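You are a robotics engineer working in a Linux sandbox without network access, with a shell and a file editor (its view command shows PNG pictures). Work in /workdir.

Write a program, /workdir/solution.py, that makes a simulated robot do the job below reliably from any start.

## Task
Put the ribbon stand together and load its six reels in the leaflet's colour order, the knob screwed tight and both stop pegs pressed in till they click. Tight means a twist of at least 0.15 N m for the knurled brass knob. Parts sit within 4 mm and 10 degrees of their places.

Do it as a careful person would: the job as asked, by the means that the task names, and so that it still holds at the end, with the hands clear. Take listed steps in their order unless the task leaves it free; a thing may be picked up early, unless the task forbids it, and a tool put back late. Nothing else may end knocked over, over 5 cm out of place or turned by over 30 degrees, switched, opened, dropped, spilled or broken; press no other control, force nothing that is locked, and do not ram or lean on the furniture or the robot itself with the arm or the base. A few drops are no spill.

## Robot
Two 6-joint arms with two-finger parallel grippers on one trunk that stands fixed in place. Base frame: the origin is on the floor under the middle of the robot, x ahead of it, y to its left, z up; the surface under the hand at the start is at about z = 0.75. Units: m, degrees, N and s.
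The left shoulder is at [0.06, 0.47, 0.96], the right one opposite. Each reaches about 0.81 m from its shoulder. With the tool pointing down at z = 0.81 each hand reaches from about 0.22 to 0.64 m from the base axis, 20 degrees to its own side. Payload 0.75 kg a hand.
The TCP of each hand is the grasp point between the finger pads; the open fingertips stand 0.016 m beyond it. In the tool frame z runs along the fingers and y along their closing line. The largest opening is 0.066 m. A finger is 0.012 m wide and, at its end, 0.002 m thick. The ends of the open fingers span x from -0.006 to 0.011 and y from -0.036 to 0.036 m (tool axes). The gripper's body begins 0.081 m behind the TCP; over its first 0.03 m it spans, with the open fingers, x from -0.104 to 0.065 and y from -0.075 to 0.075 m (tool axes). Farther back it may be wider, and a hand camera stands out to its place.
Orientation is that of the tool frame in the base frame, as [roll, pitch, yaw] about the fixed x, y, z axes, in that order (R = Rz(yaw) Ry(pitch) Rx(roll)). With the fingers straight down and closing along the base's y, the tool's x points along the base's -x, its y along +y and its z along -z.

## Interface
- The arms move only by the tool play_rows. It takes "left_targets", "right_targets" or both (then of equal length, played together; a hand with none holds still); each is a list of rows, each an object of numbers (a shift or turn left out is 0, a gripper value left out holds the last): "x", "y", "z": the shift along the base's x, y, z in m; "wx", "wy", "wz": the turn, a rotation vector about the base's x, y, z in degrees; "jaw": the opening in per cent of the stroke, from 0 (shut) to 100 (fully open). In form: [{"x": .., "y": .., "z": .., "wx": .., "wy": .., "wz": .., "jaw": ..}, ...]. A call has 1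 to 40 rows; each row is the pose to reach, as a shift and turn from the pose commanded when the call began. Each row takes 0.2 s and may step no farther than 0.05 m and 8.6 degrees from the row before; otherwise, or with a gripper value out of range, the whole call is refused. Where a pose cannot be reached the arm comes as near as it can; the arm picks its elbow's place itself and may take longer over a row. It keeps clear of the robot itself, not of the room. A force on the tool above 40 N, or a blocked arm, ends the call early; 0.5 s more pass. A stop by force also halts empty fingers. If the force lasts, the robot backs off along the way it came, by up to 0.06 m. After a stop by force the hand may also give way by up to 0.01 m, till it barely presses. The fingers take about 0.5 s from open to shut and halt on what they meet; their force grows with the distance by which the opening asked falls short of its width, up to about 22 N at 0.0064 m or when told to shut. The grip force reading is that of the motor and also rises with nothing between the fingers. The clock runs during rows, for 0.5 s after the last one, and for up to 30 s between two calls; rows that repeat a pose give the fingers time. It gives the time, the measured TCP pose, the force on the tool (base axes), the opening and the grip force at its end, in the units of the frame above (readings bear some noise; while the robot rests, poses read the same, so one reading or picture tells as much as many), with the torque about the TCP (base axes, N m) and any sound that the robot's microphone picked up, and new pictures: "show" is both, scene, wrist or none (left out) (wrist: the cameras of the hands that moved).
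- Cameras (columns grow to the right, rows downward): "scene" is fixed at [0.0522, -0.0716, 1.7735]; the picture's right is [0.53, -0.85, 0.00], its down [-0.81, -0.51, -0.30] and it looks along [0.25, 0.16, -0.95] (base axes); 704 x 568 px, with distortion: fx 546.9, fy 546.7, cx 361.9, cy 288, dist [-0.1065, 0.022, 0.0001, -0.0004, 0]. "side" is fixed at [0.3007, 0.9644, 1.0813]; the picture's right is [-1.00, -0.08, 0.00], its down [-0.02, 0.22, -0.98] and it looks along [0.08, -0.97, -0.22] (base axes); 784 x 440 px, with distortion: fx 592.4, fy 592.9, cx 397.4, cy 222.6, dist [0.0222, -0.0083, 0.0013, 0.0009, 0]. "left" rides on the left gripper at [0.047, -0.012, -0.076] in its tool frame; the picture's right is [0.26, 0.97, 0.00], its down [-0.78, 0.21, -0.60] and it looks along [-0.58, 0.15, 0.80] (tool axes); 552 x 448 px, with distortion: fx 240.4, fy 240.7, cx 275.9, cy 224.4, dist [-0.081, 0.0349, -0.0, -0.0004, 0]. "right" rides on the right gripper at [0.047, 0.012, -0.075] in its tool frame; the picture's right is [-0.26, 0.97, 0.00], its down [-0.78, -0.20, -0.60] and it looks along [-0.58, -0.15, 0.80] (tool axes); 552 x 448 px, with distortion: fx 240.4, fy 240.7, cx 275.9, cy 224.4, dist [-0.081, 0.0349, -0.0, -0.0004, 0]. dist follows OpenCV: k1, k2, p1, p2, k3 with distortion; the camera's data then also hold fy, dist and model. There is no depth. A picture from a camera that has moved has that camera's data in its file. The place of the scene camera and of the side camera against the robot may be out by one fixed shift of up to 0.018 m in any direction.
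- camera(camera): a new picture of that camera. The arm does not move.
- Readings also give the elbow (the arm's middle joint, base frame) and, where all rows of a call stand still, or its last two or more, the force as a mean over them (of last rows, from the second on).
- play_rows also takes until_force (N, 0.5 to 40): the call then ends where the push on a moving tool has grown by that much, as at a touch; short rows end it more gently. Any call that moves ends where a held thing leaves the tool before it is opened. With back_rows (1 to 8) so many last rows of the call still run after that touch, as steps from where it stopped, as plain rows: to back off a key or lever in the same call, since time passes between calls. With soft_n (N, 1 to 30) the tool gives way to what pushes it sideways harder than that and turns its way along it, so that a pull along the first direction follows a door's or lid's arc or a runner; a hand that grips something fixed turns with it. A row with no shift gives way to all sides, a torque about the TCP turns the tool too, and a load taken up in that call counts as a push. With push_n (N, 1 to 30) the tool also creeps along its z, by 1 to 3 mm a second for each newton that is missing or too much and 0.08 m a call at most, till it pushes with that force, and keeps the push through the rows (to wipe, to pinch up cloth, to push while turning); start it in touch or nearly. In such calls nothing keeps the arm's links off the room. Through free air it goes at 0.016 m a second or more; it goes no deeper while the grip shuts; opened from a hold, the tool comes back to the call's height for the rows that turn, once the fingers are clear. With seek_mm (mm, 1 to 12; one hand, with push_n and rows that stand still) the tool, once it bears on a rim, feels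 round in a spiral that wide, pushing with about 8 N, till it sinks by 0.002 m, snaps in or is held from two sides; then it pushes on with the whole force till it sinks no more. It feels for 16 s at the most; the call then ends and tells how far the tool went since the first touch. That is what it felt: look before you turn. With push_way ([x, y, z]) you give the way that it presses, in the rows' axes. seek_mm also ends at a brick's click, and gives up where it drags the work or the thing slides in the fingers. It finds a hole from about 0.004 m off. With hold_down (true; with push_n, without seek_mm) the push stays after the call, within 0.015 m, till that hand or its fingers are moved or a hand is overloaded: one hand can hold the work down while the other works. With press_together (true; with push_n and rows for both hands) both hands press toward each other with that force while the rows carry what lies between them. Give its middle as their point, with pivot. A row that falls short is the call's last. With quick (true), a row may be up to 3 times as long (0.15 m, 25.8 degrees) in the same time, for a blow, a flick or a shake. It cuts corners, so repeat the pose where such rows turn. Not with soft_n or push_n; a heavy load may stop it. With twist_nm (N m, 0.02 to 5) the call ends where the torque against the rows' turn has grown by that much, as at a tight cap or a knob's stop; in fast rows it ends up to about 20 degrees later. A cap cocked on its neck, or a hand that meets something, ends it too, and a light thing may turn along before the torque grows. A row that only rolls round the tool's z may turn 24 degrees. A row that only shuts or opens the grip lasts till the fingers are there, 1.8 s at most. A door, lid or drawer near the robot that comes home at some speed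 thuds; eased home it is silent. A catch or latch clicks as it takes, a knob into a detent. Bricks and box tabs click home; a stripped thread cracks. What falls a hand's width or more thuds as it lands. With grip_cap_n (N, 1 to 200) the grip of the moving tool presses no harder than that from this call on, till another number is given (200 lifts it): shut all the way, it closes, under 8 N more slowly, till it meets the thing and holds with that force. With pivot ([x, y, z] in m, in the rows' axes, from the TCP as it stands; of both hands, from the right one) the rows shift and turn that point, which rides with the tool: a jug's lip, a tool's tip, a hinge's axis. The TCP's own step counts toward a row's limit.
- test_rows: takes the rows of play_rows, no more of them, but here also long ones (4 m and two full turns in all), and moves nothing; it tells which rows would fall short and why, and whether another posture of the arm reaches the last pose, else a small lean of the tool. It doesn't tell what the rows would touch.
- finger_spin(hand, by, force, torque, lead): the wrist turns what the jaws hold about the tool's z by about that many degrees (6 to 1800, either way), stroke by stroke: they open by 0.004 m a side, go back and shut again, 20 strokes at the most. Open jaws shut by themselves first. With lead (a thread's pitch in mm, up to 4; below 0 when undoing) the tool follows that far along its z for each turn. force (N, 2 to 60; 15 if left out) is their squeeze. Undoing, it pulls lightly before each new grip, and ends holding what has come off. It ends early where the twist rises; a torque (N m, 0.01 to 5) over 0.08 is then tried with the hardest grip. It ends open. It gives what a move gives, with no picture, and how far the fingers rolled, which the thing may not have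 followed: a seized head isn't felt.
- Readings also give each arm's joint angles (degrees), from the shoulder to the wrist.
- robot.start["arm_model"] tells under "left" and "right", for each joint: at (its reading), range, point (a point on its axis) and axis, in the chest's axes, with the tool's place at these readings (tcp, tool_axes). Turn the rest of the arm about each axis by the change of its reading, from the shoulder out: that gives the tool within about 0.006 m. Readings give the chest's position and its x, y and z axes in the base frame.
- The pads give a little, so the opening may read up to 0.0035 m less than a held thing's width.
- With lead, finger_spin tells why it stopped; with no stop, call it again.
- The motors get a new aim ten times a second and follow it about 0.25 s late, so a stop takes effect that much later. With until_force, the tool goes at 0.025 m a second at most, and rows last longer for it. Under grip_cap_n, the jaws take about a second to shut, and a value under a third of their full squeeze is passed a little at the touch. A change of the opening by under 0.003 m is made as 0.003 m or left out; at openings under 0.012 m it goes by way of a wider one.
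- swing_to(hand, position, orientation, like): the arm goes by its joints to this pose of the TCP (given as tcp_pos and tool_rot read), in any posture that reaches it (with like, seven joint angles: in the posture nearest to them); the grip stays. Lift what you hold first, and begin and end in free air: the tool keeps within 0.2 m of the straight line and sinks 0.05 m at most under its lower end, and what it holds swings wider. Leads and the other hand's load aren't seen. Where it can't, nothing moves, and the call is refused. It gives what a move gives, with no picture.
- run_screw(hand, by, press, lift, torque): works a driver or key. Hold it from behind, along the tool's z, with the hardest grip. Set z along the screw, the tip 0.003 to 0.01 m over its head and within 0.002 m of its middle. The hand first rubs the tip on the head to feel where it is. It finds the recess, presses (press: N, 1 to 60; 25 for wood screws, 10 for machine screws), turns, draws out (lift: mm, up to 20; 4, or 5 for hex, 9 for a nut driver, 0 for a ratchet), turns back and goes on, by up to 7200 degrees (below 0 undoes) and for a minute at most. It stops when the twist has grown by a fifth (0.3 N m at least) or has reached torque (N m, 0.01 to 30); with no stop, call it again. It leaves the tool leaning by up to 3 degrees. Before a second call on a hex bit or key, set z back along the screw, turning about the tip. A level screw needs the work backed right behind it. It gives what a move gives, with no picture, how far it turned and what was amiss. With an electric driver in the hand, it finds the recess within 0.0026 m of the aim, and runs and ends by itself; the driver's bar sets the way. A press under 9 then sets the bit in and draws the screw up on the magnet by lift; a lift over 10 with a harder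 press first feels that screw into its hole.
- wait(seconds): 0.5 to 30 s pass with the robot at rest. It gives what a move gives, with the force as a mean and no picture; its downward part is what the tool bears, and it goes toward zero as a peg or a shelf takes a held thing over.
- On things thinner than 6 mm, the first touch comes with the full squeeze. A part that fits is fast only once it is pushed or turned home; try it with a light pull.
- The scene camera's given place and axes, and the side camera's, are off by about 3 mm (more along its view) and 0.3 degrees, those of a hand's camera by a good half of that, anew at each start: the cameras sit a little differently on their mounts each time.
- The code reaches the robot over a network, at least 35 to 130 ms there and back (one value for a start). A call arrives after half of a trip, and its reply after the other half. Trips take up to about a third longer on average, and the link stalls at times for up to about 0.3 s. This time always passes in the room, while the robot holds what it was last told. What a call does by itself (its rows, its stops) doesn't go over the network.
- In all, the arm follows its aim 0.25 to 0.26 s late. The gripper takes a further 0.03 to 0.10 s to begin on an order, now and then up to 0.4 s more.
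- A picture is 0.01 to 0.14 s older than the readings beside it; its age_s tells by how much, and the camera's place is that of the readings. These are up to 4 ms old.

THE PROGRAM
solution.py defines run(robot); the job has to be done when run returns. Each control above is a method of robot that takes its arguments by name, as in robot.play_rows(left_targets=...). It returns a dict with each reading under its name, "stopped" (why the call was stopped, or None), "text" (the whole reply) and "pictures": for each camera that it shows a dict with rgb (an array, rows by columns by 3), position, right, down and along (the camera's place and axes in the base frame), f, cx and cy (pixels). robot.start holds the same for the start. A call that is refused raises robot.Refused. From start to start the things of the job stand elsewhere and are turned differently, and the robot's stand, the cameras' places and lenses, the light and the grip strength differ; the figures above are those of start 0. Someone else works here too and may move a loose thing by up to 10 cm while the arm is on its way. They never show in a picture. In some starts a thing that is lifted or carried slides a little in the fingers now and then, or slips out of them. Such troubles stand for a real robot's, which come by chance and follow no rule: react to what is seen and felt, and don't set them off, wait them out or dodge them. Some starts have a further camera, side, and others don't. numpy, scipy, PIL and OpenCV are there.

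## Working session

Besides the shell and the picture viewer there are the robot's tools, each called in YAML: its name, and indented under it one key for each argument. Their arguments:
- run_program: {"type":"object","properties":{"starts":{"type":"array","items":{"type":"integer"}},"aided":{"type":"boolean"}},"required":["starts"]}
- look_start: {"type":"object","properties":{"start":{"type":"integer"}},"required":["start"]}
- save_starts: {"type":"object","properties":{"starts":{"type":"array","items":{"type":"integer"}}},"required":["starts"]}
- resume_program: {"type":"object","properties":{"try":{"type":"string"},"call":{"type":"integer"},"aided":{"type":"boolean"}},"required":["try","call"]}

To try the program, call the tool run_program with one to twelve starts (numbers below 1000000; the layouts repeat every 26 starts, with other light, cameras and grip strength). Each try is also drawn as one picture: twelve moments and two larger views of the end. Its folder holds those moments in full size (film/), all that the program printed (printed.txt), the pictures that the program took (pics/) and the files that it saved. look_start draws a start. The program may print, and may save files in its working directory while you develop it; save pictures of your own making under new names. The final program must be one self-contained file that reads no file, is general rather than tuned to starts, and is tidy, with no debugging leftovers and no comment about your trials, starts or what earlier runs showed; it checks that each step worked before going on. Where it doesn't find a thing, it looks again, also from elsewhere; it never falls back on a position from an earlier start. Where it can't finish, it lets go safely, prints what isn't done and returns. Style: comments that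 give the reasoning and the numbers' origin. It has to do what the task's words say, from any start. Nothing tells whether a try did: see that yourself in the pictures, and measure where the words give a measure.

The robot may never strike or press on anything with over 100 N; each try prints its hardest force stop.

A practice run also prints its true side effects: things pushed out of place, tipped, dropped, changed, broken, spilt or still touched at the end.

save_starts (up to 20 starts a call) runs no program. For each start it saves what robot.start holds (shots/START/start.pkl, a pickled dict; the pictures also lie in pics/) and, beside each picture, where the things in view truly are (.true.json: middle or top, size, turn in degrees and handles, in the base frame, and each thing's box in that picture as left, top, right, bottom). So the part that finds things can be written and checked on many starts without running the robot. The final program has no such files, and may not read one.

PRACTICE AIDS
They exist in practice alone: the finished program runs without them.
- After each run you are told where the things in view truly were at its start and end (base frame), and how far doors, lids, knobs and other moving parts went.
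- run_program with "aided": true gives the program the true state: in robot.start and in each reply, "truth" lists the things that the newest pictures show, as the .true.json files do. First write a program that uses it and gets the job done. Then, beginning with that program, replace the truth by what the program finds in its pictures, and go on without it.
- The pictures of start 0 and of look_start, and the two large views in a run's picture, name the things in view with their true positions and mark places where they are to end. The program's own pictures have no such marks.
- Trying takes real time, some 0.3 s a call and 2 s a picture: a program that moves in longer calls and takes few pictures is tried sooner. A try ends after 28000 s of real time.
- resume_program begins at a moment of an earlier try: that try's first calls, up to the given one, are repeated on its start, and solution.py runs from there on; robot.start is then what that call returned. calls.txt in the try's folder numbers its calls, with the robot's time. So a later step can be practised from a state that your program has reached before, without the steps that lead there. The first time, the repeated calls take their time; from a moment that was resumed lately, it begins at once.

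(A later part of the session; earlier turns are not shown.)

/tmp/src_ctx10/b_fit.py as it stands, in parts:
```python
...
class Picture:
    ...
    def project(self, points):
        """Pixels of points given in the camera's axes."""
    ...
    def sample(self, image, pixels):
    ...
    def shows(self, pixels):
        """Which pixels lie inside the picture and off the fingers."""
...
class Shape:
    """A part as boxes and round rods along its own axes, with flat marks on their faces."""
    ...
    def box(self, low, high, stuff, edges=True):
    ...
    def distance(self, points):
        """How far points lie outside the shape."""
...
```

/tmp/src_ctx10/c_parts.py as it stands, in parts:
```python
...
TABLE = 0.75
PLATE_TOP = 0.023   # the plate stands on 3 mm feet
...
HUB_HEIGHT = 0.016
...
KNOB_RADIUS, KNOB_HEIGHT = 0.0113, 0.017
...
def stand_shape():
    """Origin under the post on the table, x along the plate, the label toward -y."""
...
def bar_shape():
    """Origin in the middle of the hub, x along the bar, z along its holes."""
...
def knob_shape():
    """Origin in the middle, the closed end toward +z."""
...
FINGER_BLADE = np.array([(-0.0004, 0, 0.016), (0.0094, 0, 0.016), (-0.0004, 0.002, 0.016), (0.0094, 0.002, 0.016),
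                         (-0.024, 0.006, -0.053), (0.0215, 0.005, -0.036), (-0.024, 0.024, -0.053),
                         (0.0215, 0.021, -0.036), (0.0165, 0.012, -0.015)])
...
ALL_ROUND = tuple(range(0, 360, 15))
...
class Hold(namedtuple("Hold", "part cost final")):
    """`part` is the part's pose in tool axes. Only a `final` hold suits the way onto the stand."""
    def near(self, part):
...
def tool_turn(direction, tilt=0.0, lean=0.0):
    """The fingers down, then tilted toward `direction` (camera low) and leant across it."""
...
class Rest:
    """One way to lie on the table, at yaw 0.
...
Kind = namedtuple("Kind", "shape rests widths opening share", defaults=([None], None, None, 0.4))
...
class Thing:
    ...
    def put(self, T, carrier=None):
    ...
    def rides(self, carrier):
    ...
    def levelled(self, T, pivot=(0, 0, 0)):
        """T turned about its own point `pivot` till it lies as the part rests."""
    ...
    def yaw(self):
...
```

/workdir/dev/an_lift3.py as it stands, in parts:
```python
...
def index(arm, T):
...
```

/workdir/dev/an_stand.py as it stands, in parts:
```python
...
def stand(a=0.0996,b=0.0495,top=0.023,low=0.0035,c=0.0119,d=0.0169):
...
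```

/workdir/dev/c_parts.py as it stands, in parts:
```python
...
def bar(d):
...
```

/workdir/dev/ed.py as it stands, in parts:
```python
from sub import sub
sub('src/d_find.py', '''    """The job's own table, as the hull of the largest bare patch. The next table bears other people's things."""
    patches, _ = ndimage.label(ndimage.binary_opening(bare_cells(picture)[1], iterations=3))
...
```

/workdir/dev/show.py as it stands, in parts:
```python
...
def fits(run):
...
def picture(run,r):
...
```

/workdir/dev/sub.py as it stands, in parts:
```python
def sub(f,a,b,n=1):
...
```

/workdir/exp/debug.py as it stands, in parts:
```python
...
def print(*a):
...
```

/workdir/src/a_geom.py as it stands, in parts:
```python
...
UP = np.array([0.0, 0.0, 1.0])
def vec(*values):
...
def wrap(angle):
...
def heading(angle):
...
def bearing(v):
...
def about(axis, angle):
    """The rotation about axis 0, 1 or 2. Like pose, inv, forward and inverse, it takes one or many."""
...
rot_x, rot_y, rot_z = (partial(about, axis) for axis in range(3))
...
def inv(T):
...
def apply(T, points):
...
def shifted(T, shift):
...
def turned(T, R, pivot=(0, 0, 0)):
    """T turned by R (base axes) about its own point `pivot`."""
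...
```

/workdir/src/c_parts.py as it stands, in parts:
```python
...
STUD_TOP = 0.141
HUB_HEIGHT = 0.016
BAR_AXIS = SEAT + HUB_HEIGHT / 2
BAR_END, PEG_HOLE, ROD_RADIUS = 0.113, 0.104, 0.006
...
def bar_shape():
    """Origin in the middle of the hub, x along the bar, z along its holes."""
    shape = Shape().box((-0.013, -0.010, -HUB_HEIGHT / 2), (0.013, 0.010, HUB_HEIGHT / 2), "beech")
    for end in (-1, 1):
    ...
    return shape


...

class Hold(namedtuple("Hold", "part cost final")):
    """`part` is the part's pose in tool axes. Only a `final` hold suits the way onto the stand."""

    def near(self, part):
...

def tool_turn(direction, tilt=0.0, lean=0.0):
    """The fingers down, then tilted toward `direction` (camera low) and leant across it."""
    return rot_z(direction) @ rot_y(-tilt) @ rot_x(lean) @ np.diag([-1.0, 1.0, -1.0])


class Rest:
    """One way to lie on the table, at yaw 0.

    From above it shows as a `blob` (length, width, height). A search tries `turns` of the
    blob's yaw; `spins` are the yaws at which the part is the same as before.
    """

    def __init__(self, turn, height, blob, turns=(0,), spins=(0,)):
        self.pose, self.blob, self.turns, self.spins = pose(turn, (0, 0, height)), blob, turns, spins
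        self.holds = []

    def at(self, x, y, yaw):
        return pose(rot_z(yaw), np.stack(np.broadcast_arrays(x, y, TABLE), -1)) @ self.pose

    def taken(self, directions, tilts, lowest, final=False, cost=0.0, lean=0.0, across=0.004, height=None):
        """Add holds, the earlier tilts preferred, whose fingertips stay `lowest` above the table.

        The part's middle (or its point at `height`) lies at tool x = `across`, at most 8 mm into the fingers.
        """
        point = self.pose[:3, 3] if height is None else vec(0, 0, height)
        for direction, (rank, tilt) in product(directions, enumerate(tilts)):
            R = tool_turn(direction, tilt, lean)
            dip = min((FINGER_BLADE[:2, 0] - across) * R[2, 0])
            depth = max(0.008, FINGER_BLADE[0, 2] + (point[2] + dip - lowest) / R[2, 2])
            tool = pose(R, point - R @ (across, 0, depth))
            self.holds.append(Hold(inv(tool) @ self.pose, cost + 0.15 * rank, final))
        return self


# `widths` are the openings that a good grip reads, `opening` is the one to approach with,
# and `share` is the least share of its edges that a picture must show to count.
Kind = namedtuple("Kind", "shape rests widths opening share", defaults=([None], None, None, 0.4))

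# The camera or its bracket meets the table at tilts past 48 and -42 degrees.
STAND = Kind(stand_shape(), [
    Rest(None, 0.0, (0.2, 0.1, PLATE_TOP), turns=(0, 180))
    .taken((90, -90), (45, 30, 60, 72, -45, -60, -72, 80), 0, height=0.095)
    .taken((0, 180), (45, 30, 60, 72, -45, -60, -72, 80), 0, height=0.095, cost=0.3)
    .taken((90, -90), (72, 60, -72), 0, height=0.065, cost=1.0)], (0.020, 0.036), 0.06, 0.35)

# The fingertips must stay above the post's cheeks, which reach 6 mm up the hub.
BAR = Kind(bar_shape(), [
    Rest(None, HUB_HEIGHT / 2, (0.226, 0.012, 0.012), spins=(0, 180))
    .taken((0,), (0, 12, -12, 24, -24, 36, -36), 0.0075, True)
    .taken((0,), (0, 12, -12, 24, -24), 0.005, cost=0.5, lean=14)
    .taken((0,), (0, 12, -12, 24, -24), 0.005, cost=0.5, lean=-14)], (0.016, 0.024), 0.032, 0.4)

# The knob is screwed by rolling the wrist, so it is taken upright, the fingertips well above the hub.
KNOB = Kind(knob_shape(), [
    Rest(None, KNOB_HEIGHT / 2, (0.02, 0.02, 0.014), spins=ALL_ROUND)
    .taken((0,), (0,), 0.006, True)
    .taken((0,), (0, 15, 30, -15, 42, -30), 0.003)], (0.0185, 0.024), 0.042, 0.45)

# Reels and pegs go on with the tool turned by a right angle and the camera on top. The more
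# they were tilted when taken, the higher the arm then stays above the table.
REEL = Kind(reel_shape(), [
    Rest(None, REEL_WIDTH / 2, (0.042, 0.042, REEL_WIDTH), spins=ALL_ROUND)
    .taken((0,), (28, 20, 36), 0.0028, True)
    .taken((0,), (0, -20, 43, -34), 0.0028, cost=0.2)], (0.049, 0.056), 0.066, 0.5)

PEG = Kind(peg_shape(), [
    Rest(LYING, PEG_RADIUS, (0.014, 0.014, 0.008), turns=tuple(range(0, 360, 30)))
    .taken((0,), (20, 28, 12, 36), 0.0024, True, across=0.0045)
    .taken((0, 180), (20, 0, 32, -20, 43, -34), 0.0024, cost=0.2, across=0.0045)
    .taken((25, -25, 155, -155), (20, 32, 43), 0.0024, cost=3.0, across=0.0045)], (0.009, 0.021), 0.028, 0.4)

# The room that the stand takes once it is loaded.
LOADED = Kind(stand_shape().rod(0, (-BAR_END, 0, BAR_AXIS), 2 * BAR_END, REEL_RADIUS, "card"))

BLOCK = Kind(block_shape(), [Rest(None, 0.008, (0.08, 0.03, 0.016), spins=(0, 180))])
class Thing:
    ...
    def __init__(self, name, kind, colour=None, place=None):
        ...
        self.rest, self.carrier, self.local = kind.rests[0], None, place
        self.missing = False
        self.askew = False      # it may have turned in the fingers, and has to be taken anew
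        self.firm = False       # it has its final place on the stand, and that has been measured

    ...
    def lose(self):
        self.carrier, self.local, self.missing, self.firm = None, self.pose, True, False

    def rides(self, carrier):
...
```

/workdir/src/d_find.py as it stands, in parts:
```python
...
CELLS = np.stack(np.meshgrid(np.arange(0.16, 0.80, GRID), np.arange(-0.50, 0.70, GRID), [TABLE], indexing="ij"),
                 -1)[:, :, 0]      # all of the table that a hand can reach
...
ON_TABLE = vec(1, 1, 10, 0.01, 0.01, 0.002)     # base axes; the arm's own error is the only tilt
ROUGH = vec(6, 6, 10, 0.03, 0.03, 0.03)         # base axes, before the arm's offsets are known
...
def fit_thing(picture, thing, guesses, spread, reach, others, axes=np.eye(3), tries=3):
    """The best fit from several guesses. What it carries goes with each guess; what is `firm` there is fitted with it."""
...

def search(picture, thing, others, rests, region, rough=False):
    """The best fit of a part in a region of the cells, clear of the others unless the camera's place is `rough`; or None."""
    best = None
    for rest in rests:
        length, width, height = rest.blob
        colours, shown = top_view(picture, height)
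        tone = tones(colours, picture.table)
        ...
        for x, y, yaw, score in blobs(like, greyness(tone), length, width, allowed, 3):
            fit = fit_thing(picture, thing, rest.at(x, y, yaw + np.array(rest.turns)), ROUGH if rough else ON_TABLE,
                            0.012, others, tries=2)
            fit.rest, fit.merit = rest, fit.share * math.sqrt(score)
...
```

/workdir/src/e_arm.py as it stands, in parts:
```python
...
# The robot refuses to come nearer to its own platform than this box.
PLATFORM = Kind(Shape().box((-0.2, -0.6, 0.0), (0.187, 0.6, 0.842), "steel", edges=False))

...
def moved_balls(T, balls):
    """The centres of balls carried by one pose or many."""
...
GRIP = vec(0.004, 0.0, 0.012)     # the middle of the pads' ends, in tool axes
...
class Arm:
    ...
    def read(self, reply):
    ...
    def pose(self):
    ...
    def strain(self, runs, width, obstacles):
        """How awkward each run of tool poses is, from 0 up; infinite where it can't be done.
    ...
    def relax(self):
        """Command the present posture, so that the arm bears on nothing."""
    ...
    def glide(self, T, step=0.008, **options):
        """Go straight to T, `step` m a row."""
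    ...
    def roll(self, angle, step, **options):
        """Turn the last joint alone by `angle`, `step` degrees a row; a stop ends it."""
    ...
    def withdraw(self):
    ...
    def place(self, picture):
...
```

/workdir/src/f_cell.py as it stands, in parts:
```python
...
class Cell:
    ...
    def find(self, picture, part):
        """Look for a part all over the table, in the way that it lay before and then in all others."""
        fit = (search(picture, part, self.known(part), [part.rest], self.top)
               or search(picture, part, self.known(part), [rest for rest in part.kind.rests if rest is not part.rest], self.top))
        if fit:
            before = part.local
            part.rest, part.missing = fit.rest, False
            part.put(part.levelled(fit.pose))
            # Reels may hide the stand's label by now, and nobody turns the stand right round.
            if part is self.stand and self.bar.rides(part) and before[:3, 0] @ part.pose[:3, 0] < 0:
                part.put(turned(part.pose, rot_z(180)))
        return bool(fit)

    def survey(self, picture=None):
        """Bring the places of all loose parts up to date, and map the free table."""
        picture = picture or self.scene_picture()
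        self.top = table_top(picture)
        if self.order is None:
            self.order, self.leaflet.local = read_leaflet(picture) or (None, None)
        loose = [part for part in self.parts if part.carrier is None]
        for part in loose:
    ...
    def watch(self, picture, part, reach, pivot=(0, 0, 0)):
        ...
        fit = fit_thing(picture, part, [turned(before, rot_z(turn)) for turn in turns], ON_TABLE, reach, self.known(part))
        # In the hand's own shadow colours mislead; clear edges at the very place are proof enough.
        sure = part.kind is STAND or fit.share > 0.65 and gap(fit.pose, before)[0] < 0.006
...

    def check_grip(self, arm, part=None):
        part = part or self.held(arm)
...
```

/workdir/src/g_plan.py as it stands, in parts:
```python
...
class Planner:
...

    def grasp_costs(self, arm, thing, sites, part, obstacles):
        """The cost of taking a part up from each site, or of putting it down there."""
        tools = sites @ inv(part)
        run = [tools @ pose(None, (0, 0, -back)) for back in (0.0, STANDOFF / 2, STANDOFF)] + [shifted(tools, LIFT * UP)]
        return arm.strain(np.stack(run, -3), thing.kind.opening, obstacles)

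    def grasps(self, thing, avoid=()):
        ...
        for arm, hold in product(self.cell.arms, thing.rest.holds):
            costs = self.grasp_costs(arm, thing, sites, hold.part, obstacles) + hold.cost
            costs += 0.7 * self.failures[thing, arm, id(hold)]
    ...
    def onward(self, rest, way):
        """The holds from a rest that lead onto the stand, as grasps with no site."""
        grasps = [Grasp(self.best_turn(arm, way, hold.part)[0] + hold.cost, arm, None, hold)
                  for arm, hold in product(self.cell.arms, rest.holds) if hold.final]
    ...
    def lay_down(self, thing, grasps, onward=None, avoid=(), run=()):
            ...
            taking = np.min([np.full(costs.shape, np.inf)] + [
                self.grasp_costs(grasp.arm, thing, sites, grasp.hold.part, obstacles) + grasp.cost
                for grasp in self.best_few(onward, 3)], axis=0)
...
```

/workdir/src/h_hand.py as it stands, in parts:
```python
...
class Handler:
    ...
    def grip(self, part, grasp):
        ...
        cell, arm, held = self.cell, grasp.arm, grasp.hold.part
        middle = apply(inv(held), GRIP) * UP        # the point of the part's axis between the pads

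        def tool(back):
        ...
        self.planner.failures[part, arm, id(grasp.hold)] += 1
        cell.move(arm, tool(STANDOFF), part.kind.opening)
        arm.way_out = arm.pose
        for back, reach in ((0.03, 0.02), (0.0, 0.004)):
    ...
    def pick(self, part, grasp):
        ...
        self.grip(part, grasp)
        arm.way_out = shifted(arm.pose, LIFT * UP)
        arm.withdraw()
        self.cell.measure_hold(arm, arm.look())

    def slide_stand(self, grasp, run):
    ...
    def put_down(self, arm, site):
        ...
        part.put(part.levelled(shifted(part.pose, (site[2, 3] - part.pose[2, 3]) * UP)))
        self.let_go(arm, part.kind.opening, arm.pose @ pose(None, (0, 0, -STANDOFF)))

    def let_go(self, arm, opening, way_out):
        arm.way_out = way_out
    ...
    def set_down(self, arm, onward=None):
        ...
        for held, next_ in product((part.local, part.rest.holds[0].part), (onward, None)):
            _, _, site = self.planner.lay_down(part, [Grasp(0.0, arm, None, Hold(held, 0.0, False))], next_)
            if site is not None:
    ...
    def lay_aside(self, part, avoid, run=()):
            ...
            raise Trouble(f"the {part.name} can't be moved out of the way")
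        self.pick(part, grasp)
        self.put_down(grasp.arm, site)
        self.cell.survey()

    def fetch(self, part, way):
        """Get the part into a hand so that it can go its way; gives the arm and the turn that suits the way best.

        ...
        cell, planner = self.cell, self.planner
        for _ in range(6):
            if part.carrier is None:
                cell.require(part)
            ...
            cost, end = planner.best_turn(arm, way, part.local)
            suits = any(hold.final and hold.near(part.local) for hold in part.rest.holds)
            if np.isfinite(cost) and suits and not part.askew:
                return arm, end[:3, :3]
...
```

View /workdir/v/a.png

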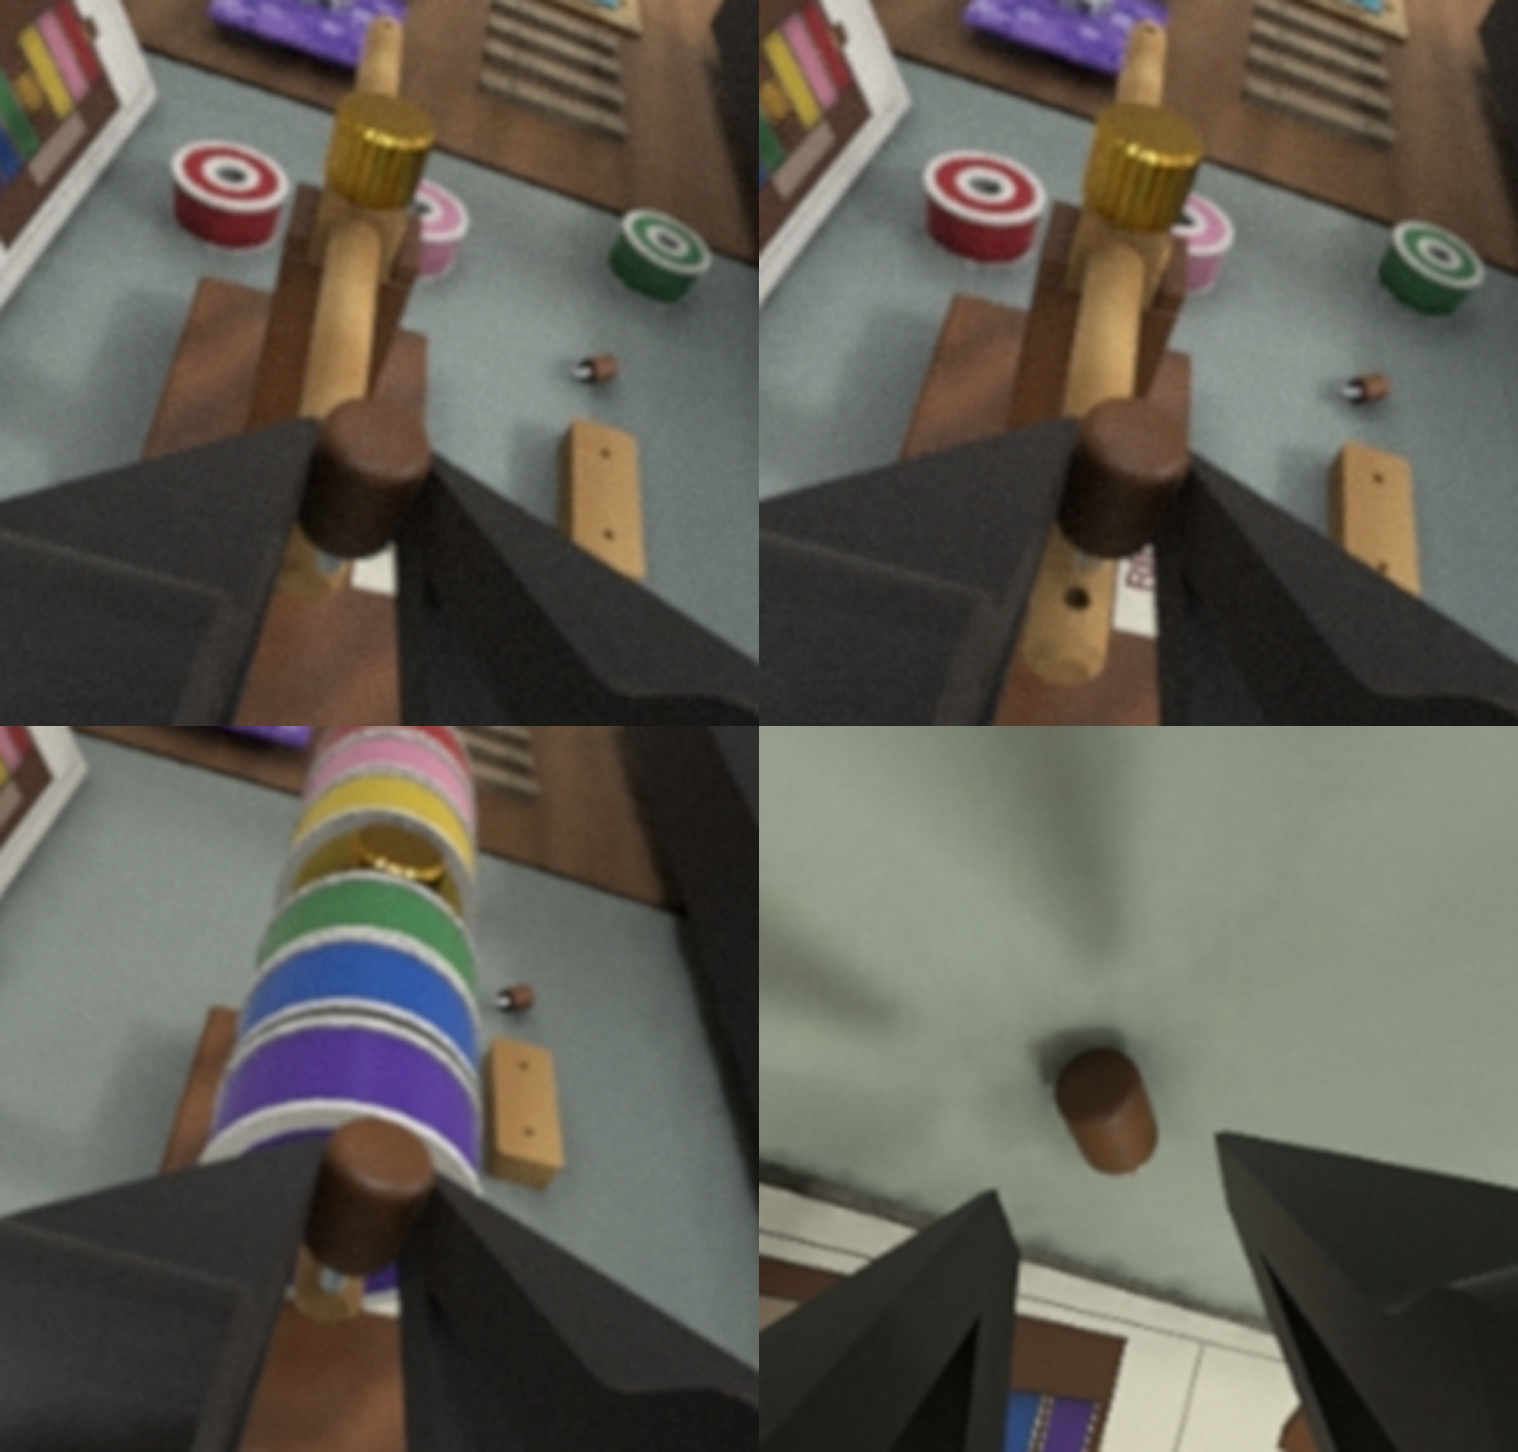

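```bash
cd /workdir
cat > dev/t_hole.py <<'EOF'
from show import *
def dark(P,top):
    ring=heading(np.arange(0,360,30)) if False else np.array([heading(a) for a in range(0,360,30)])
    px=P.project(apply(inv(P.place),top+np.array([0.0015,0.006])[:,None,None]*ring))
    if not P.shows(px).all(): return None
    v=P.sample(P.soft,px).sum(-1); return np.median(v[0])/np.median(v[1])
out={'knob':[], 'cross bar':[]}
for run in sorted(glob.glob('/workdir/runs/04[2-8]_*')):
    run=run.split('/')[-1]
    if not os.path.exists(f'/workdir/runs/{run}/ov/fits.pkl'): continue
    for r in fits(run):
        if r['name'] in out and r['who'] in('watch','run') and r['reach']>0.01:
            P=picture(run,r); d=dark(P,r['pose'][:3,3]+(0,0,0.008)); out[r['name']].append((d,run,r['no']))
for k,v in out.items():
    v2=sorted(x for x in v if x[0] is not None); print(k,len(v),len(v2)); print([(round(float(d),2),r[1:3]+r[9:],n) for d,r,n in v2[:12]]); print([(round(float(d),2),r[1:3]+r[9:],n) for d,r,n in v2[-8:]])
EOF
cd dev; python3 t_hole.py; sed -n 1,58p ../src/b_fit.py
```

```text
# ---------------------------------------------------------------------------
# Pictures, and fitting the edges of a known shape to them.
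# ---------------------------------------------------------------------------
class Picture:
    """One camera picture with its lens and the place that the robot gives for it."""

    def __init__(self, data):
        self.rgb = np.asarray(data["rgb"], np.float32)
        self.soft = cv2.GaussianBlur(self.rgb, (0, 0), 0.7)
        self.height, self.width = self.rgb.shape[:2]
        self.f = float(data["f"])
        self.K = np.array([[self.f, 0, data["cx"]], [0, data.get("fy", self.f), data["cy"]], [0, 0, 1]])
        self.dist = np.array(data.get("dist", np.zeros(5)), float)
        self.place = pose(frame(data["along"], data["right"]), data["position"])
        self.hidden = np.zeros((self.height, self.width), bool)

    def showing(self, rgb):
        """The same view with other pixels, and nothing masked."""
        other = copy.copy(self)
        other.__dict__.pop("slopes", None)
        other.rgb, other.soft, other.hidden = rgb, cv2.GaussianBlur(rgb, (0, 0), 0.7), np.zeros_like(self.hidden)
        return other

    @cached_property
    def slopes(self):
        """The colours' slopes along columns and rows, as a share of the brightness."""
        image = cv2.GaussianBlur(self.rgb, (0, 0), 1.8)
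        scale = ~self.hidden[..., None] / (image.mean(2, keepdims=True) + 20.0)
        return [(np.gradient(image, axis=k) * scale).astype(np.float32) for k in (1, 0)]

    def project(self, points):
        """Pixels of points given in the camera's axes."""
        points = np.asarray(points, float)
        xy = np.clip(points[..., :2] / np.maximum(points[..., 2:], 1e-4), -2.5, 2.5)
        x, y = xy[..., 0], xy[..., 1]
        k1, k2, p1, p2, k3 = self.dist
        r2 = x * x + y * y
        gain = 1 + r2 * (k1 + r2 * (k2 + r2 * k3))
        u = x * gain + 2 * p1 * x * y + p2 * (r2 + 2 * x * x)
        v = y * gain + 2 * p2 * x * y + p1 * (r2 + 2 * y * y)
        return np.stack([self.K[0, 0] * u + self.K[0, 2], self.K[1, 1] * v + self.K[1, 2]], -1)

    def rays(self, pixels):
        """Directions (z = 1) in the camera's axes for pixels."""
        xy = cv2.undistortPoints(np.asarray(pixels, float).reshape(-1, 1, 2), self.K, self.dist)[:, 0]
        return np.column_stack([xy, np.ones(len(xy))])

    def sample(self, image, pixels):
        pixels = np.asarray(pixels, np.float32)
        return cv2.remap(image, pixels[..., 0], pixels[..., 1], cv2.INTER_LINEAR, borderMode=cv2.BORDER_REPLICATE)

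    def shows(self, pixels):
        """Which pixels lie inside the picture and off the fingers."""
        u, v = np.rint(pixels[..., 0]).astype(int), np.rint(pixels[..., 1]).astype(int)
        inside = (u > 2) & (v > 2) & (u < self.width - 3) & (v < self.height - 3)
        return inside & ~self.hidden[np.clip(v, 0, self.height - 1), np.clip(u, 0, self.width - 1)]

Traceback (most recent call last):
  File "/workdir/dev/t_hole.py", line 10, in <module>
    if not os.path.exists(f'/workdir/runs/{run}/ov/fits.pkl'): continue
           ^^
NameError: name 'os' is not defined. Did you forget to import 'os'?
```

```bash
cd /workdir/dev; sed -i '1a import os' t_hole.py; python3 t_hole.py
```

```text
knob 51 51
[(0.08, '4786', 13), (0.08, '4786', 26), (0.12, '4786', 11), (0.13, '4786', 24), (0.2, '4786', 17), (0.21, '4786', 19), (0.29, '4786', 5), (0.31, '4786', 7), (0.98, '4883', 76), (0.98, '4683', 115), (0.98, '4265', 100), (0.98, '4575', 113)]
[(1.02, '4265', 85), (1.02, '4265', 113), (1.02, '4579', 107), (1.02, '4683', 77), (1.03, '4367', 154), (1.03, '4364', 165), (1.04, '4683', 96), (1.05, '4368', 138)]
cross bar 42 42
[(0.06, '4575', 33), (0.07, '4361', 52), (0.08, '4361', 98), (0.1, '4361', 153), (0.11, '4367', 84), (0.11, '4371', 50), (0.12, '4683', 54), (0.12, '4355', 33), (0.12, '4364', 118), (0.13, '4575', 57), (0.13, '4883', 4), (0.13, '4683', 33)]
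[(0.23, '4363', 75), (0.23, '4366', 52), (0.25, '4369', 56), (0.25, '4579', 82), (0.26, '4358', 98), (0.26, '4260', 33), (0.29, '4557', 33), (0.3, '4686', 33)]
```

```bash
cd /workdir; python3 -c "
import cv2,numpy as np
a=cv2.imread('start0/pics/000_side.png'); g=(255*(a/255.)**0.5).astype(np.uint8)
b=cv2.imread('runs/046_start83/ov/0054.png'); b=(255*(b/255.)**0.5).astype(np.uint8)
cv2.imwrite('v/a.png',np.hstack([g,b[:440]]))"
```

```text
(no output)
```

View /workdir/v/a.png

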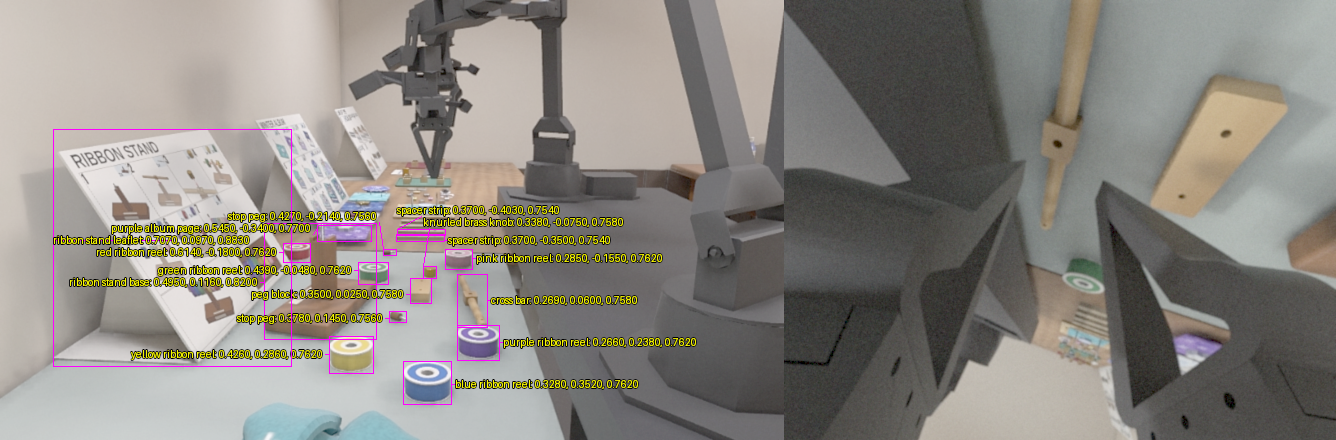

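```bash
cd /workdir; cp -r src /tmp/src_before12; cat > /tmp/e1.py <<'EOF'
import sys; sys.path.insert(0,'/workdir/dev')
from ed import sub
C='src/c_parts.py'
sub(C,'''class Hold(namedtuple("Hold", "part cost final")):
    """`part` is the part's pose in tool axes. Only a `final` hold suits the way onto the stand."""
''','''class Hold(namedtuple("Hold", "part cost final opening", defaults=(0.0, False, None))):
    """`part` is the part's pose in tool axes. Only a `final` hold suits the way onto the stand, or the roll."""
''')
sub(C,'''    return rot_z(direction) @ rot_y(-tilt) @ rot_x(lean) @ np.diag([-1.0, 1.0, -1.0])''',
'''    return rot_z(direction) @ rot_x(lean) @ rot_y(-tilt) @ np.diag([-1.0, 1.0, -1.0])''')
s=open(C).read()
a=s.index('class Rest:'); b=s.index('# `widths` are the openings')
s=s[:a]+'''class Rest:
    """One way to lie on the table, at yaw 0.

    From above it shows as a `blob` (length, width, height), `holed` in the middle or not. A search
    tries `turns` of the blob's yaw; `spins` are the yaws at which the part is the same as before.
    """

    def __init__(self, turn, height, blob, turns=(0,), spins=(0,), holed=False):
        self.pose, self.blob, self.turns, self.spins, self.holed = pose(turn, (0, 0, height)), blob, turns, spins, holed
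        self.holds, self.roll = [], []

    def at(self, x, y, yaw):
        return pose(rot_z(yaw), np.stack(np.broadcast_arrays(x, y, TABLE), -1)) @ self.pose

    def taken(self, directions, tilts, lowest, final=False, cost=0.0, leans=(0,), across=0.004, points=((0, 0, 0),),
              opening=None):
        """Add holds, the earlier tilts preferred, whose fingertips stay `lowest` above the table.

        One of the part's `points` lies at tool x = `across`, at most 8 mm into the fingers.
        """
        for direction, (rank, tilt), lean, point in product(directions, enumerate(tilts), leans, apply(self.pose, points)):
            R = tool_turn(direction, tilt, lean)
            dip = min((FINGER_BLADE[:2, 0] - across) * R[2, 0])
            depth = max(0.008, FINGER_BLADE[0, 2] + (point[2] + dip - lowest) / R[2, 2])
            tool = pose(R, point - R @ (across, 0, depth))
            self.holds.append(Hold(inv(tool) @ self.pose, cost + 0.15 * rank, final, opening))
        return self

    def rolls(self, about, next_height):
        """Set the poses (own axes) through which a part that lies wrongly is turned `about` a level axis.

        It goes 5 mm clear of the table, and is set down 17 degrees past the point where it tips onto its next face.
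        """
        height = self.pose[2, 3]
        stroke = math.degrees(math.atan2(next_height, height)) + 17
        for angle, up in ((0, 0.005), (stroke / 2, 0.005), (stroke, 0.005), (stroke, -0.001)):
            level = heading(angle) @ (height, next_height, 0)
            self.roll.append(inv(self.pose) @ pose(about(angle) @ self.pose[:3, :3], (level + up) * UP))
        return self


'''+s[b:]
a=s.index('# The camera or its bracket meets'); b=s.index('# Reels and pegs go on with')
s=s[:a]+'''# The camera or its bracket meets the table at tilts past 48 and -42 degrees.
STAND = Kind(stand_shape(), [
    Rest(None, 0.0, (0.2, 0.1, PLATE_TOP), turns=(0, 180))
    .taken((90, -90), (45, 30, 60, 72, -45, -60, -72, 80), 0, points=[0.095 * UP])
    .taken((0, 180), (45, 30, 60, 72, -45, -60, -72, 80), 0, points=[0.095 * UP], cost=0.3)
    .taken((90, -90), (72, 60, -72), 0, points=[0.065 * UP], cost=1.0)], (0.020, 0.036), 0.06, 0.35)

# The fingertips must stay above the post's cheeks, which reach 6 mm up the hub. Where the hub is
# hemmed in, the bar is drawn out by an arm; the round arms also let the hand roll it off its side.
BAR_BLOB, BAR_ARMS = (0.226, 0.012, 0.012), np.outer((0.03, -0.03, 0.06, -0.06, 0.095, -0.095), (1, 0, 0))
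BAR = Kind(bar_shape(), [
    Rest(None, HUB_HEIGHT / 2, BAR_BLOB, spins=(0, 180), holed=True)
    .taken((0,), (0, 12, -12, 24, -24, 36, -36), 0.0075, True)
    .taken((0,), (0, 12, -12, 24, -24), 0.005, cost=0.5, leans=(14, -14))
    .taken((0,), (0, 24, -24), 0.0055, cost=4.0, leans=(0, 22, -22), points=BAR_ARMS, opening=0.022),
    Rest(rot_x(-90), HUB_WIDTH / 2, BAR_BLOB).rolls(rot_x, HUB_HEIGHT / 2)
    .taken((0,), (0, 20, -20), 0.0065, True, leans=(-22,), points=BAR_ARMS[:2], opening=0.022)
    .taken((180,), (0, 20, -20), 0.0065, True, leans=(22,), points=BAR_ARMS[:2], opening=0.022)
    .taken((0, 180), (0, 24, -24), 0.0065, cost=1.0, leans=(0, 22, -22), points=BAR_ARMS, opening=0.022)],
    (0.008, 0.024), 0.032, 0.4)

# The knob is screwed by rolling the wrist, so it is taken upright, the fingertips well above the hub.
# If it has fallen on its head, two quarter turns about the closing line set it right.
KNOB_BLOB = (0.02, 0.02, 0.014)
KNOB = Kind(knob_shape(), [
    Rest(None, KNOB_HEIGHT / 2, KNOB_BLOB, spins=ALL_ROUND)
    .taken((0,), (0,), 0.006, True)
    .taken((0,), (0, 15, 30, -15, 42, -30), 0.003),
    Rest(rot_y(-90), KNOB_RADIUS, KNOB_BLOB, turns=tuple(range(0, 180, 30))).rolls(rot_y, KNOB_HEIGHT / 2)
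    .taken((0,), (32, 42, 22), 0.005, True).taken((180,), (-22, -12, -32), 0.005, True)
    .taken((0, 180), (0, 20, -20, 40), 0.005),
    Rest(rot_y(180), KNOB_HEIGHT / 2, KNOB_BLOB, spins=ALL_ROUND, holed=True).rolls(rot_y, KNOB_RADIUS)
    .taken((0,), (38, 44), 0.0025, True).taken((180,), (-30, -24), 0.0025, True)
    .taken((0,), (0, 15, 30, -15, 42, -30), 0.003)], (0.0185, 0.024), 0.042, 0.45)

'''+s[b:]
open(C,'w').write(s)
sub(C,'HUB_HEIGHT = 0.016\n','HUB_HEIGHT, HUB_WIDTH = 0.016, 0.020\n')
sub(C,'''box((-0.013, -0.010, -HUB_HEIGHT / 2), (0.013, 0.010, HUB_HEIGHT / 2), "beech")''','''box((-0.013, -HUB_WIDTH / 2, -HUB_HEIGHT / 2), (0.013, HUB_WIDTH / 2, HUB_HEIGHT / 2), "beech")''')
sub(C,'''        self.missing = False
''','''        self.missing = False
        self.fallen = False     # it has slipped out of the fingers, so it may lie on the stand's plate
''')
sub(C,'''        self.carrier, self.local, self.missing, self.firm = None, self.pose, True, False
''','''        self.carrier, self.local, self.missing, self.fallen, self.firm = None, self.pose, True, True, False
''')

D='src/d_find.py'
sub(D,'''def search(picture, thing, others, rests, region, rough=False):
    """The best fit of a part in a region of the cells, clear of the others unless the camera's place is `rough`; or None."""
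    best = None
    for rest in rests:
        length, width, height = rest.blob
''','''def shows_hole(picture, middle):
    """Whether a level face has a dark 6 mm hole at this point; None if the picture doesn't show the place."""
    circles = middle + vec(0.0015, 0.006)[:, None, None] * np.array([heading(turn) for turn in ALL_ROUND])
    pixels = picture.project(apply(inv(picture.place), circles))
    inner, outer = np.median(picture.sample(picture.soft, pixels).sum(-1), axis=1)
    return inner < 0.65 * outer if picture.shows(pixels).all() else None


def search(picture, thing, others, rests, region, rough=False, level=0.0):
    """The best fit of a part that lies `level` above a region of the cells; or None.

    It must be clear of the others, unless the camera's place is `rough`.
    """
    best = None
    for rest in rests:
        length, width, height = rest.blob + level * UP
''')
sub(D,'''            fit = fit_thing(picture, thing, rest.at(x, y, yaw + np.array(rest.turns)), ROUGH if rough else ON_TABLE,
                            0.012, others, tries=2)''','''            guesses = shifted(rest.at(x, y, yaw + np.array(rest.turns)), level * UP)
            fit = fit_thing(picture, thing, guesses, ROUGH if rough else ON_TABLE, 0.012, others, tries=2)''')

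F='src/f_cell.py'
sub(F,'''        """Look for a part all over the table, in the way that it lay before and then in all others."""
        fit = (search(picture, part, self.known(part), [part.rest], self.top)
               or search(picture, part, self.known(part), [rest for rest in part.kind.rests if rest is not part.rest], self.top))
        if fit:
            before = part.local
            part.rest, part.missing = fit.rest, False
            part.put(part.levelled(fit.pose))
            # Reels may hide the stand's label by now, and nobody turns the stand right round.
            if part is self.stand and self.bar.rides(part) and before[:3, 0] @ part.pose[:3, 0] < 0:
                part.put(turned(part.pose, rot_z(180)))
        return bool(fit)
''','''        """Look for a part all over the table, in the way that it lay before and then in all others."""
        def look(region, level):
            rests = [part.rest], [rest for rest in part.kind.rests if rest is not part.rest]
            return next(filter(None, (search(picture, part, self.known(part), some, region, level=level) for some in rests)), None)

        fits = [look(self.top, 0.0)]
        if part.fallen and self.stand.known:
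            fits.append(look(STAND.shape.distance(apply(inv(self.stand.pose), CELLS + 0.01 * UP)) < 0.001, PLATE_TOP))
        fit = max(filter(None, fits), key=lambda fit: fit.merit, default=None)
        if fit:
            before, same = part.local, fit.rest is part.rest
            part.rest, part.missing = fit.rest, False
            part.put(part.levelled(fit.pose))
            # Reels may hide the stand's label, and a part on its side looks alike both ways; nobody turns them right round.
            alike = self.bar.rides(part) or same and part.rest.roll
            if alike and abs(wrap(part.yaw() - bearing(before[:3, :3] @ part.rest.pose[0, :3]))) > 90:
                part.put(turned(part.pose, rot_z(180)))
        return bool(fit)
''')
sub(F,'''        # In the hand's own shadow colours mislead;''','''        if reach > 0.01 and len(part.kind.rests) > 1:
            self.check_rest(picture, part, fit)
        # In the hand's own shadow colours mislead;''')
sub(F,'''    def check_grip(self, arm, part=None):''','''    def check_rest(self, picture, part, fit):
        """A part may have fallen on another face than the fit has it; its outline tells, and its hole."""
        def merit(rest, fit):
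            return fit.share * (shows_hole(picture, fit.pose[:3, 3] + rest.pose[2, 3] * UP) in (rest.holed, None))

        present, site = part.rest, part.pose @ inv(part.rest.pose)
        best = max(merit(present, fit) + 0.15, part.kind.share)
        for rest in part.kind.rests if best < 0.95 else ():
            other = fit_thing(picture, part, site @ pose(rot_z(vec(*rest.turns))) @ rest.pose, ON_TABLE, 0.02, self.known(part))
            if rest is not present and merit(rest, other) > best:
                best, part.rest = merit(rest, other), rest
                part.put(part.levelled(other.pose))
        if part.rest is not present:
            raise Moved(f"the {part.name} lies on another face")

    def check_grip(self, arm, part=None):''')

G='src/g_plan.py'
sub(G,'''    def grasp_costs(self, arm, thing, sites, part, obstacles):
        """The cost of taking a part up from each site, or of putting it down there."""
        tools = sites @ inv(part)
        run = [tools @ pose(None, (0, 0, -back)) for back in (0.0, STANDOFF / 2, STANDOFF)] + [shifted(tools, LIFT * UP)]
        return arm.strain(np.stack(run, -3), thing.kind.opening, obstacles)
''','''    def grasp_costs(self, arm, thing, sites, hold, obstacles):
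        """The cost of taking a part up from each site (or rolling it over), or of putting it down there."""
        tools = sites @ inv(hold.part)
        run = [tools @ pose(None, (0, 0, -back)) for back in (0.0, STANDOFF / 2, STANDOFF)] + [shifted(tools, LIFT * UP)]
        run += [sites @ step @ inv(hold.part) for step in thing.rest.roll if hold.final]
        return arm.strain(np.stack(run, -3), hold.opening or thing.kind.opening, obstacles)
''')
s=open(G).read()
s=s.replace('sites, hold.part, obstacles)','sites, hold, obstacles)').replace('sites, grasp.hold.part, obstacles)','sites, grasp.hold, obstacles)')
open(G,'w').write(s)
sub(G,'''        """The holds from a rest that lead onto the stand, as grasps with no site."""
        grasps = [Grasp(self.best_turn(arm, way, hold.part)[0] + hold.cost, arm, None, hold)''','''        """The holds from a rest that lead onto the stand (or roll the part over), as grasps with no site."""
        grasps = [Grasp(hold.cost + (0.0 if rest.roll else self.best_turn(arm, way, hold.part)[0]), arm, None, hold)''')

H='src/h_hand.py'
sub(H,'''        middle = apply(inv(held), GRIP) * UP        # the point of the part's axis between the pads
''','''        middle = apply(inv(held), GRIP) * (part.kind is BAR, 0, 1)      # the part's middle between the pads
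''')
sub(H,'''        cell.move(arm, tool(STANDOFF), part.kind.opening)
''','''        cell.move(arm, tool(STANDOFF), grasp.hold.opening or part.kind.opening)
''')
sub(H,'''        arm.way_out = shifted(arm.pose, LIFT * UP)
        arm.withdraw()
        self.cell.measure_hold(arm, arm.look())
''','''        # A part that has rolled under the platform's edge comes out as it rises.
        under = PLATFORM_EDGE - moved_balls(part.pose, part.shape.balls)[:, 0].min()
        arm.way_out = shifted(arm.pose, (max(under, 0.0), 0, LIFT))
        arm.withdraw()
        self.cell.measure_hold(arm, arm.look())

    def roll_over(self, part, grasp):
        """Turn a part that lies wrongly past its edge, and let it tip onto its next face."""
        arm, rests = grasp.arm, part.kind.rests
        self.grip(part, grasp)
        for T in part.pose @ np.array(part.rest.roll) @ inv(part.local):
            arm.glide(T, 0.004)
        arm.relax()
        level = grasp.site[2, 3] - part.rest.pose[2, 3]
        part.rest = rests[rests.index(part.rest) - 1]
        part.put(part.levelled(shifted(part.pose, (level + part.rest.pose[2, 3] - part.pose[2, 3]) * UP)))
        self.let_go(arm, arm.width + 0.011, arm.pose @ pose(None, (0, 0, -STANDOFF)))
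''')
sub(H,'''        self.let_go(arm, part.kind.opening, arm.pose @ pose(None, (0, 0, -STANDOFF)))

    def let_go''','''        self.let_go(arm, min(part.kind.opening, arm.width + 0.014), arm.pose @ pose(None, (0, 0, -STANDOFF)))

    def let_go''')
sub(H,'Hold(held, 0.0, False)','Hold(held)')
sub(H,'''        for _ in range(6):
            if part.carrier is None:''','''        for _ in range(9):
            if part.carrier is None:''')
sub(H,'''                try:
                    self.pick(part, grasp)
                except Moved:''','''                try:
                    (self.roll_over if part.rest.roll and site is None else self.pick)(part, grasp)
                except Moved:''')
sub(H,'''                    self.put_down(grasp.arm, site)
                    cell.survey()
                    continue
''','''                    self.put_down(grasp.arm, site)
                if part.carrier is None:
                    cell.survey()
                    continue
''')
sub(H,'''            suits = any(hold.final and hold.near(part.local) for hold in part.rest.holds)
            if np.isfinite(cost) and suits and not part.askew:''','''            suits = any(hold.final and hold.near(part.local) for hold in part.rest.holds)
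            if np.isfinite(cost) and suits and not part.askew and not part.rest.roll:''')
E='src/e_arm.py'
sub(E,'''PLATFORM = Kind(Shape().box((-0.2, -0.6, 0.0), (0.187, 0.6, 0.842), "steel", edges=False))''','''PLATFORM_EDGE = 0.187
PLATFORM = Kind(Shape().box((-0.2, -0.6, 0.0), (PLATFORM_EDGE, 0.6, 0.842), "steel", edges=False))''')
EOF
python3 /tmp/e1.py; sed -n 18,112p src/a_geom.py; grep -n "height=\|grasp_costs" src/*.py dev/*.py exp/debug.py | cut -c1-150
```

```text
# ---------------------------------------------------------------------------
UP = np.array([0.0, 0.0, 1.0])


def vec(*values):
    return np.array(values, float)


def norm(v):
    return math.sqrt(float(np.dot(v, v)))


def unit(v):
    return np.asarray(v, float) / max(norm(v), 1e-12)


def wrap(angle):
    return (angle + 180.0) % 360.0 - 180.0


def heading(angle):
    return vec(math.cos(math.radians(angle)), math.sin(math.radians(angle)), 0.0)


def bearing(v):
    return np.degrees(np.arctan2(v[..., 1], v[..., 0]))


def angle_between(a, b):
    return math.degrees(math.acos(max(-1.0, min(1.0, unit(a) @ unit(b)))))


def rot(rotvec):
    return cv2.Rodrigues(np.radians(np.asarray(rotvec, float)))[0]


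def rotvec(R):
    return Rotation.from_matrix(R).as_rotvec(degrees=True)


def about(axis, angle):
    """The rotation about axis 0, 1 or 2. Like pose, inv, forward and inverse, it takes one or many."""
    c, s = np.cos(np.radians(angle)), np.sin(np.radians(angle))
    i, j = (axis + 1) % 3, (axis + 2) % 3
    R = np.zeros(np.shape(angle) + (3, 3))
    R[..., axis, axis], R[..., i, i], R[..., j, j], R[..., j, i], R[..., i, j] = 1.0, c, c, s, -s
    return R


rot_x, rot_y, rot_z = (partial(about, axis) for axis in range(3))


def turn_onto(a, b):
    """The smallest rotation that takes direction a to direction b."""
    return rot(unit(np.cross(a, b)) * angle_between(a, b))


def pose(R=None, p=(0, 0, 0)):
    R = np.eye(3) if R is None else R
    T = np.zeros(np.broadcast_shapes(R.shape[:-2], np.shape(p)[:-1]) + (4, 4))
    T[..., :3, :3], T[..., :3, 3], T[..., 3, 3] = R, p, 1.0
    return T


def inv(T):
    return np.linalg.inv(T)


def apply(T, points):
    return np.asarray(points, float) @ T[:3, :3].T + T[:3, 3]


def shifted(T, shift):
    return pose(T[..., :3, :3], T[..., :3, 3] + shift)


def turned(T, R, pivot=(0, 0, 0)):
    """T turned by R (base axes) about its own point `pivot`."""
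    R = R @ T[:3, :3]
    return pose(R, apply(T, pivot) - R @ np.asarray(pivot, float))


def between(A, B, share):
    """The pose that lies `share` of the way from A to B."""
    return pose(rot(share * rotvec(B[:3, :3] @ A[:3, :3].T)) @ A[:3, :3], A[:3, 3] + share * (B[:3, 3] - A[:3, 3]))


def gap(A, B):
    """Distance and angle between two poses."""
    return norm(A[:3, 3] - B[:3, 3]), norm(rotvec(A[:3, :3] @ B[:3, :3].T))


def frame(z, x):
    """Rotation whose z axis is z and whose x axis lies as near to x as it can."""
    z = unit(z)
src/c_parts.py:150:    def taken(self, directions, tilts, lowest, final=False, cost=0.0, lean=0.0, across=0.004, height=None):
src/c_parts.py:172:    .taken((90, -90), (45, 30, 60, 72, -45, -60, -72, 80), 0, height=0.095)
src/c_parts.py:173:    .taken((0, 180), (45, 30, 60, 72, -45, -60, -72, 80), 0, height=0.095, cost=0.3)
src/c_parts.py:174:    .taken((90, -90), (72, 60, -72), 0, height=0.065, cost=1.0)], (0.020, 0.036), 0.06, 0.35)
src/d_find.py:95:def covered(picture, things, height=0.0):
src/g_plan.py:60:    def grasp_costs(self, arm, thing, sites, part, obstacles):
src/g_plan.py:71:            costs = self.grasp_costs(arm, thing, sites, hold.part, obstacles) + hold.cost
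src/g_plan.py:110:                self.grasp_costs(grasp.arm, thing, sites, grasp.hold.part, obstacles) + grasp.cost
src/g_plan.py:116:            total = costs + grasp.cost + self.grasp_costs(grasp.arm, thing, sites, grasp.hold.part, obstacles)
src/g_plan.py:160:            strains = self.grasp_costs(grasp.arm, stand, sites, grasp.hold.part, obstacles)Traceback (most recent call last):
  File "/tmp/e1.py", line 2, in <module>
    from ed import sub
  File "/workdir/dev/ed.py", line 2, in <module>
    sub('src/d_find.py', '''    """The job's own table, as the hull of the largest bare patch. The next table bears other people's things."""
    ~~~^^^^^^^^^^^^^^^^^^^^^^^^^^^^^^^^^^^^^^^^^^^^^^^^^^^^^^^^^^^^^^^^^^^^^^^^^^^^^^^^^^^^^^^^^^^^^^^^^^^^^^^^^^^^^^^^^^^^^^^^^^^^^^^^^^^^^^
        patches, _ = ndimage.label(ndimage.binary_opening(bare_cells(picture)[1], iterations=3))
        ^^^^^^^^^^^^^^^^^^^^^^^^^^^^^^^^^^^^^^^^^^^^^^^^^^^^^^^^^^^^^^^^^^^^^^^^^^^^^^^^^^^^^^^^
    ...<8 lines>...
        return (CELLS[..., 1] >= across.min()) & (CELLS[..., 1] <= across.max())
        ^^^^^^^^^^^^^^^^^^^^^^^^^^^^^^^^^^^^^^^^^^^^^^^^^^^^^^^^^^^^^^^^^^^^^^^^
    ''')
    ^^^^
  File "/workdir/dev/sub.py", line 2, in sub
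    f='/workdir/'+f; s=open(f).read(); assert s.count(a)>=1,(f,a); assert n==0 or s.count(a)==1,('many',f,a); open(f,'w').write(s.replace(a,b))
                                              ^^^^^^^^^^^^^
AssertionError: ('/workdir/src/d_find.py', '    """The job\'s own table, as the hull of the largest bare patch. The next table bears other people\'s things."""\n    patches, _ = ndimage.label(ndimage.binary_opening(bare_cells(picture)[1], iterations=3))\n    cells = np.argwhere(patches == 1 + np.bincount(patches.ravel())[1:].argmax())\n    return cv2.fillConvexPoly(np.zeros(patches.shape, np.uint8), cv2.convexHull(cells[:, ::-1].astype(np.int32)), 1) > 0\n')
```

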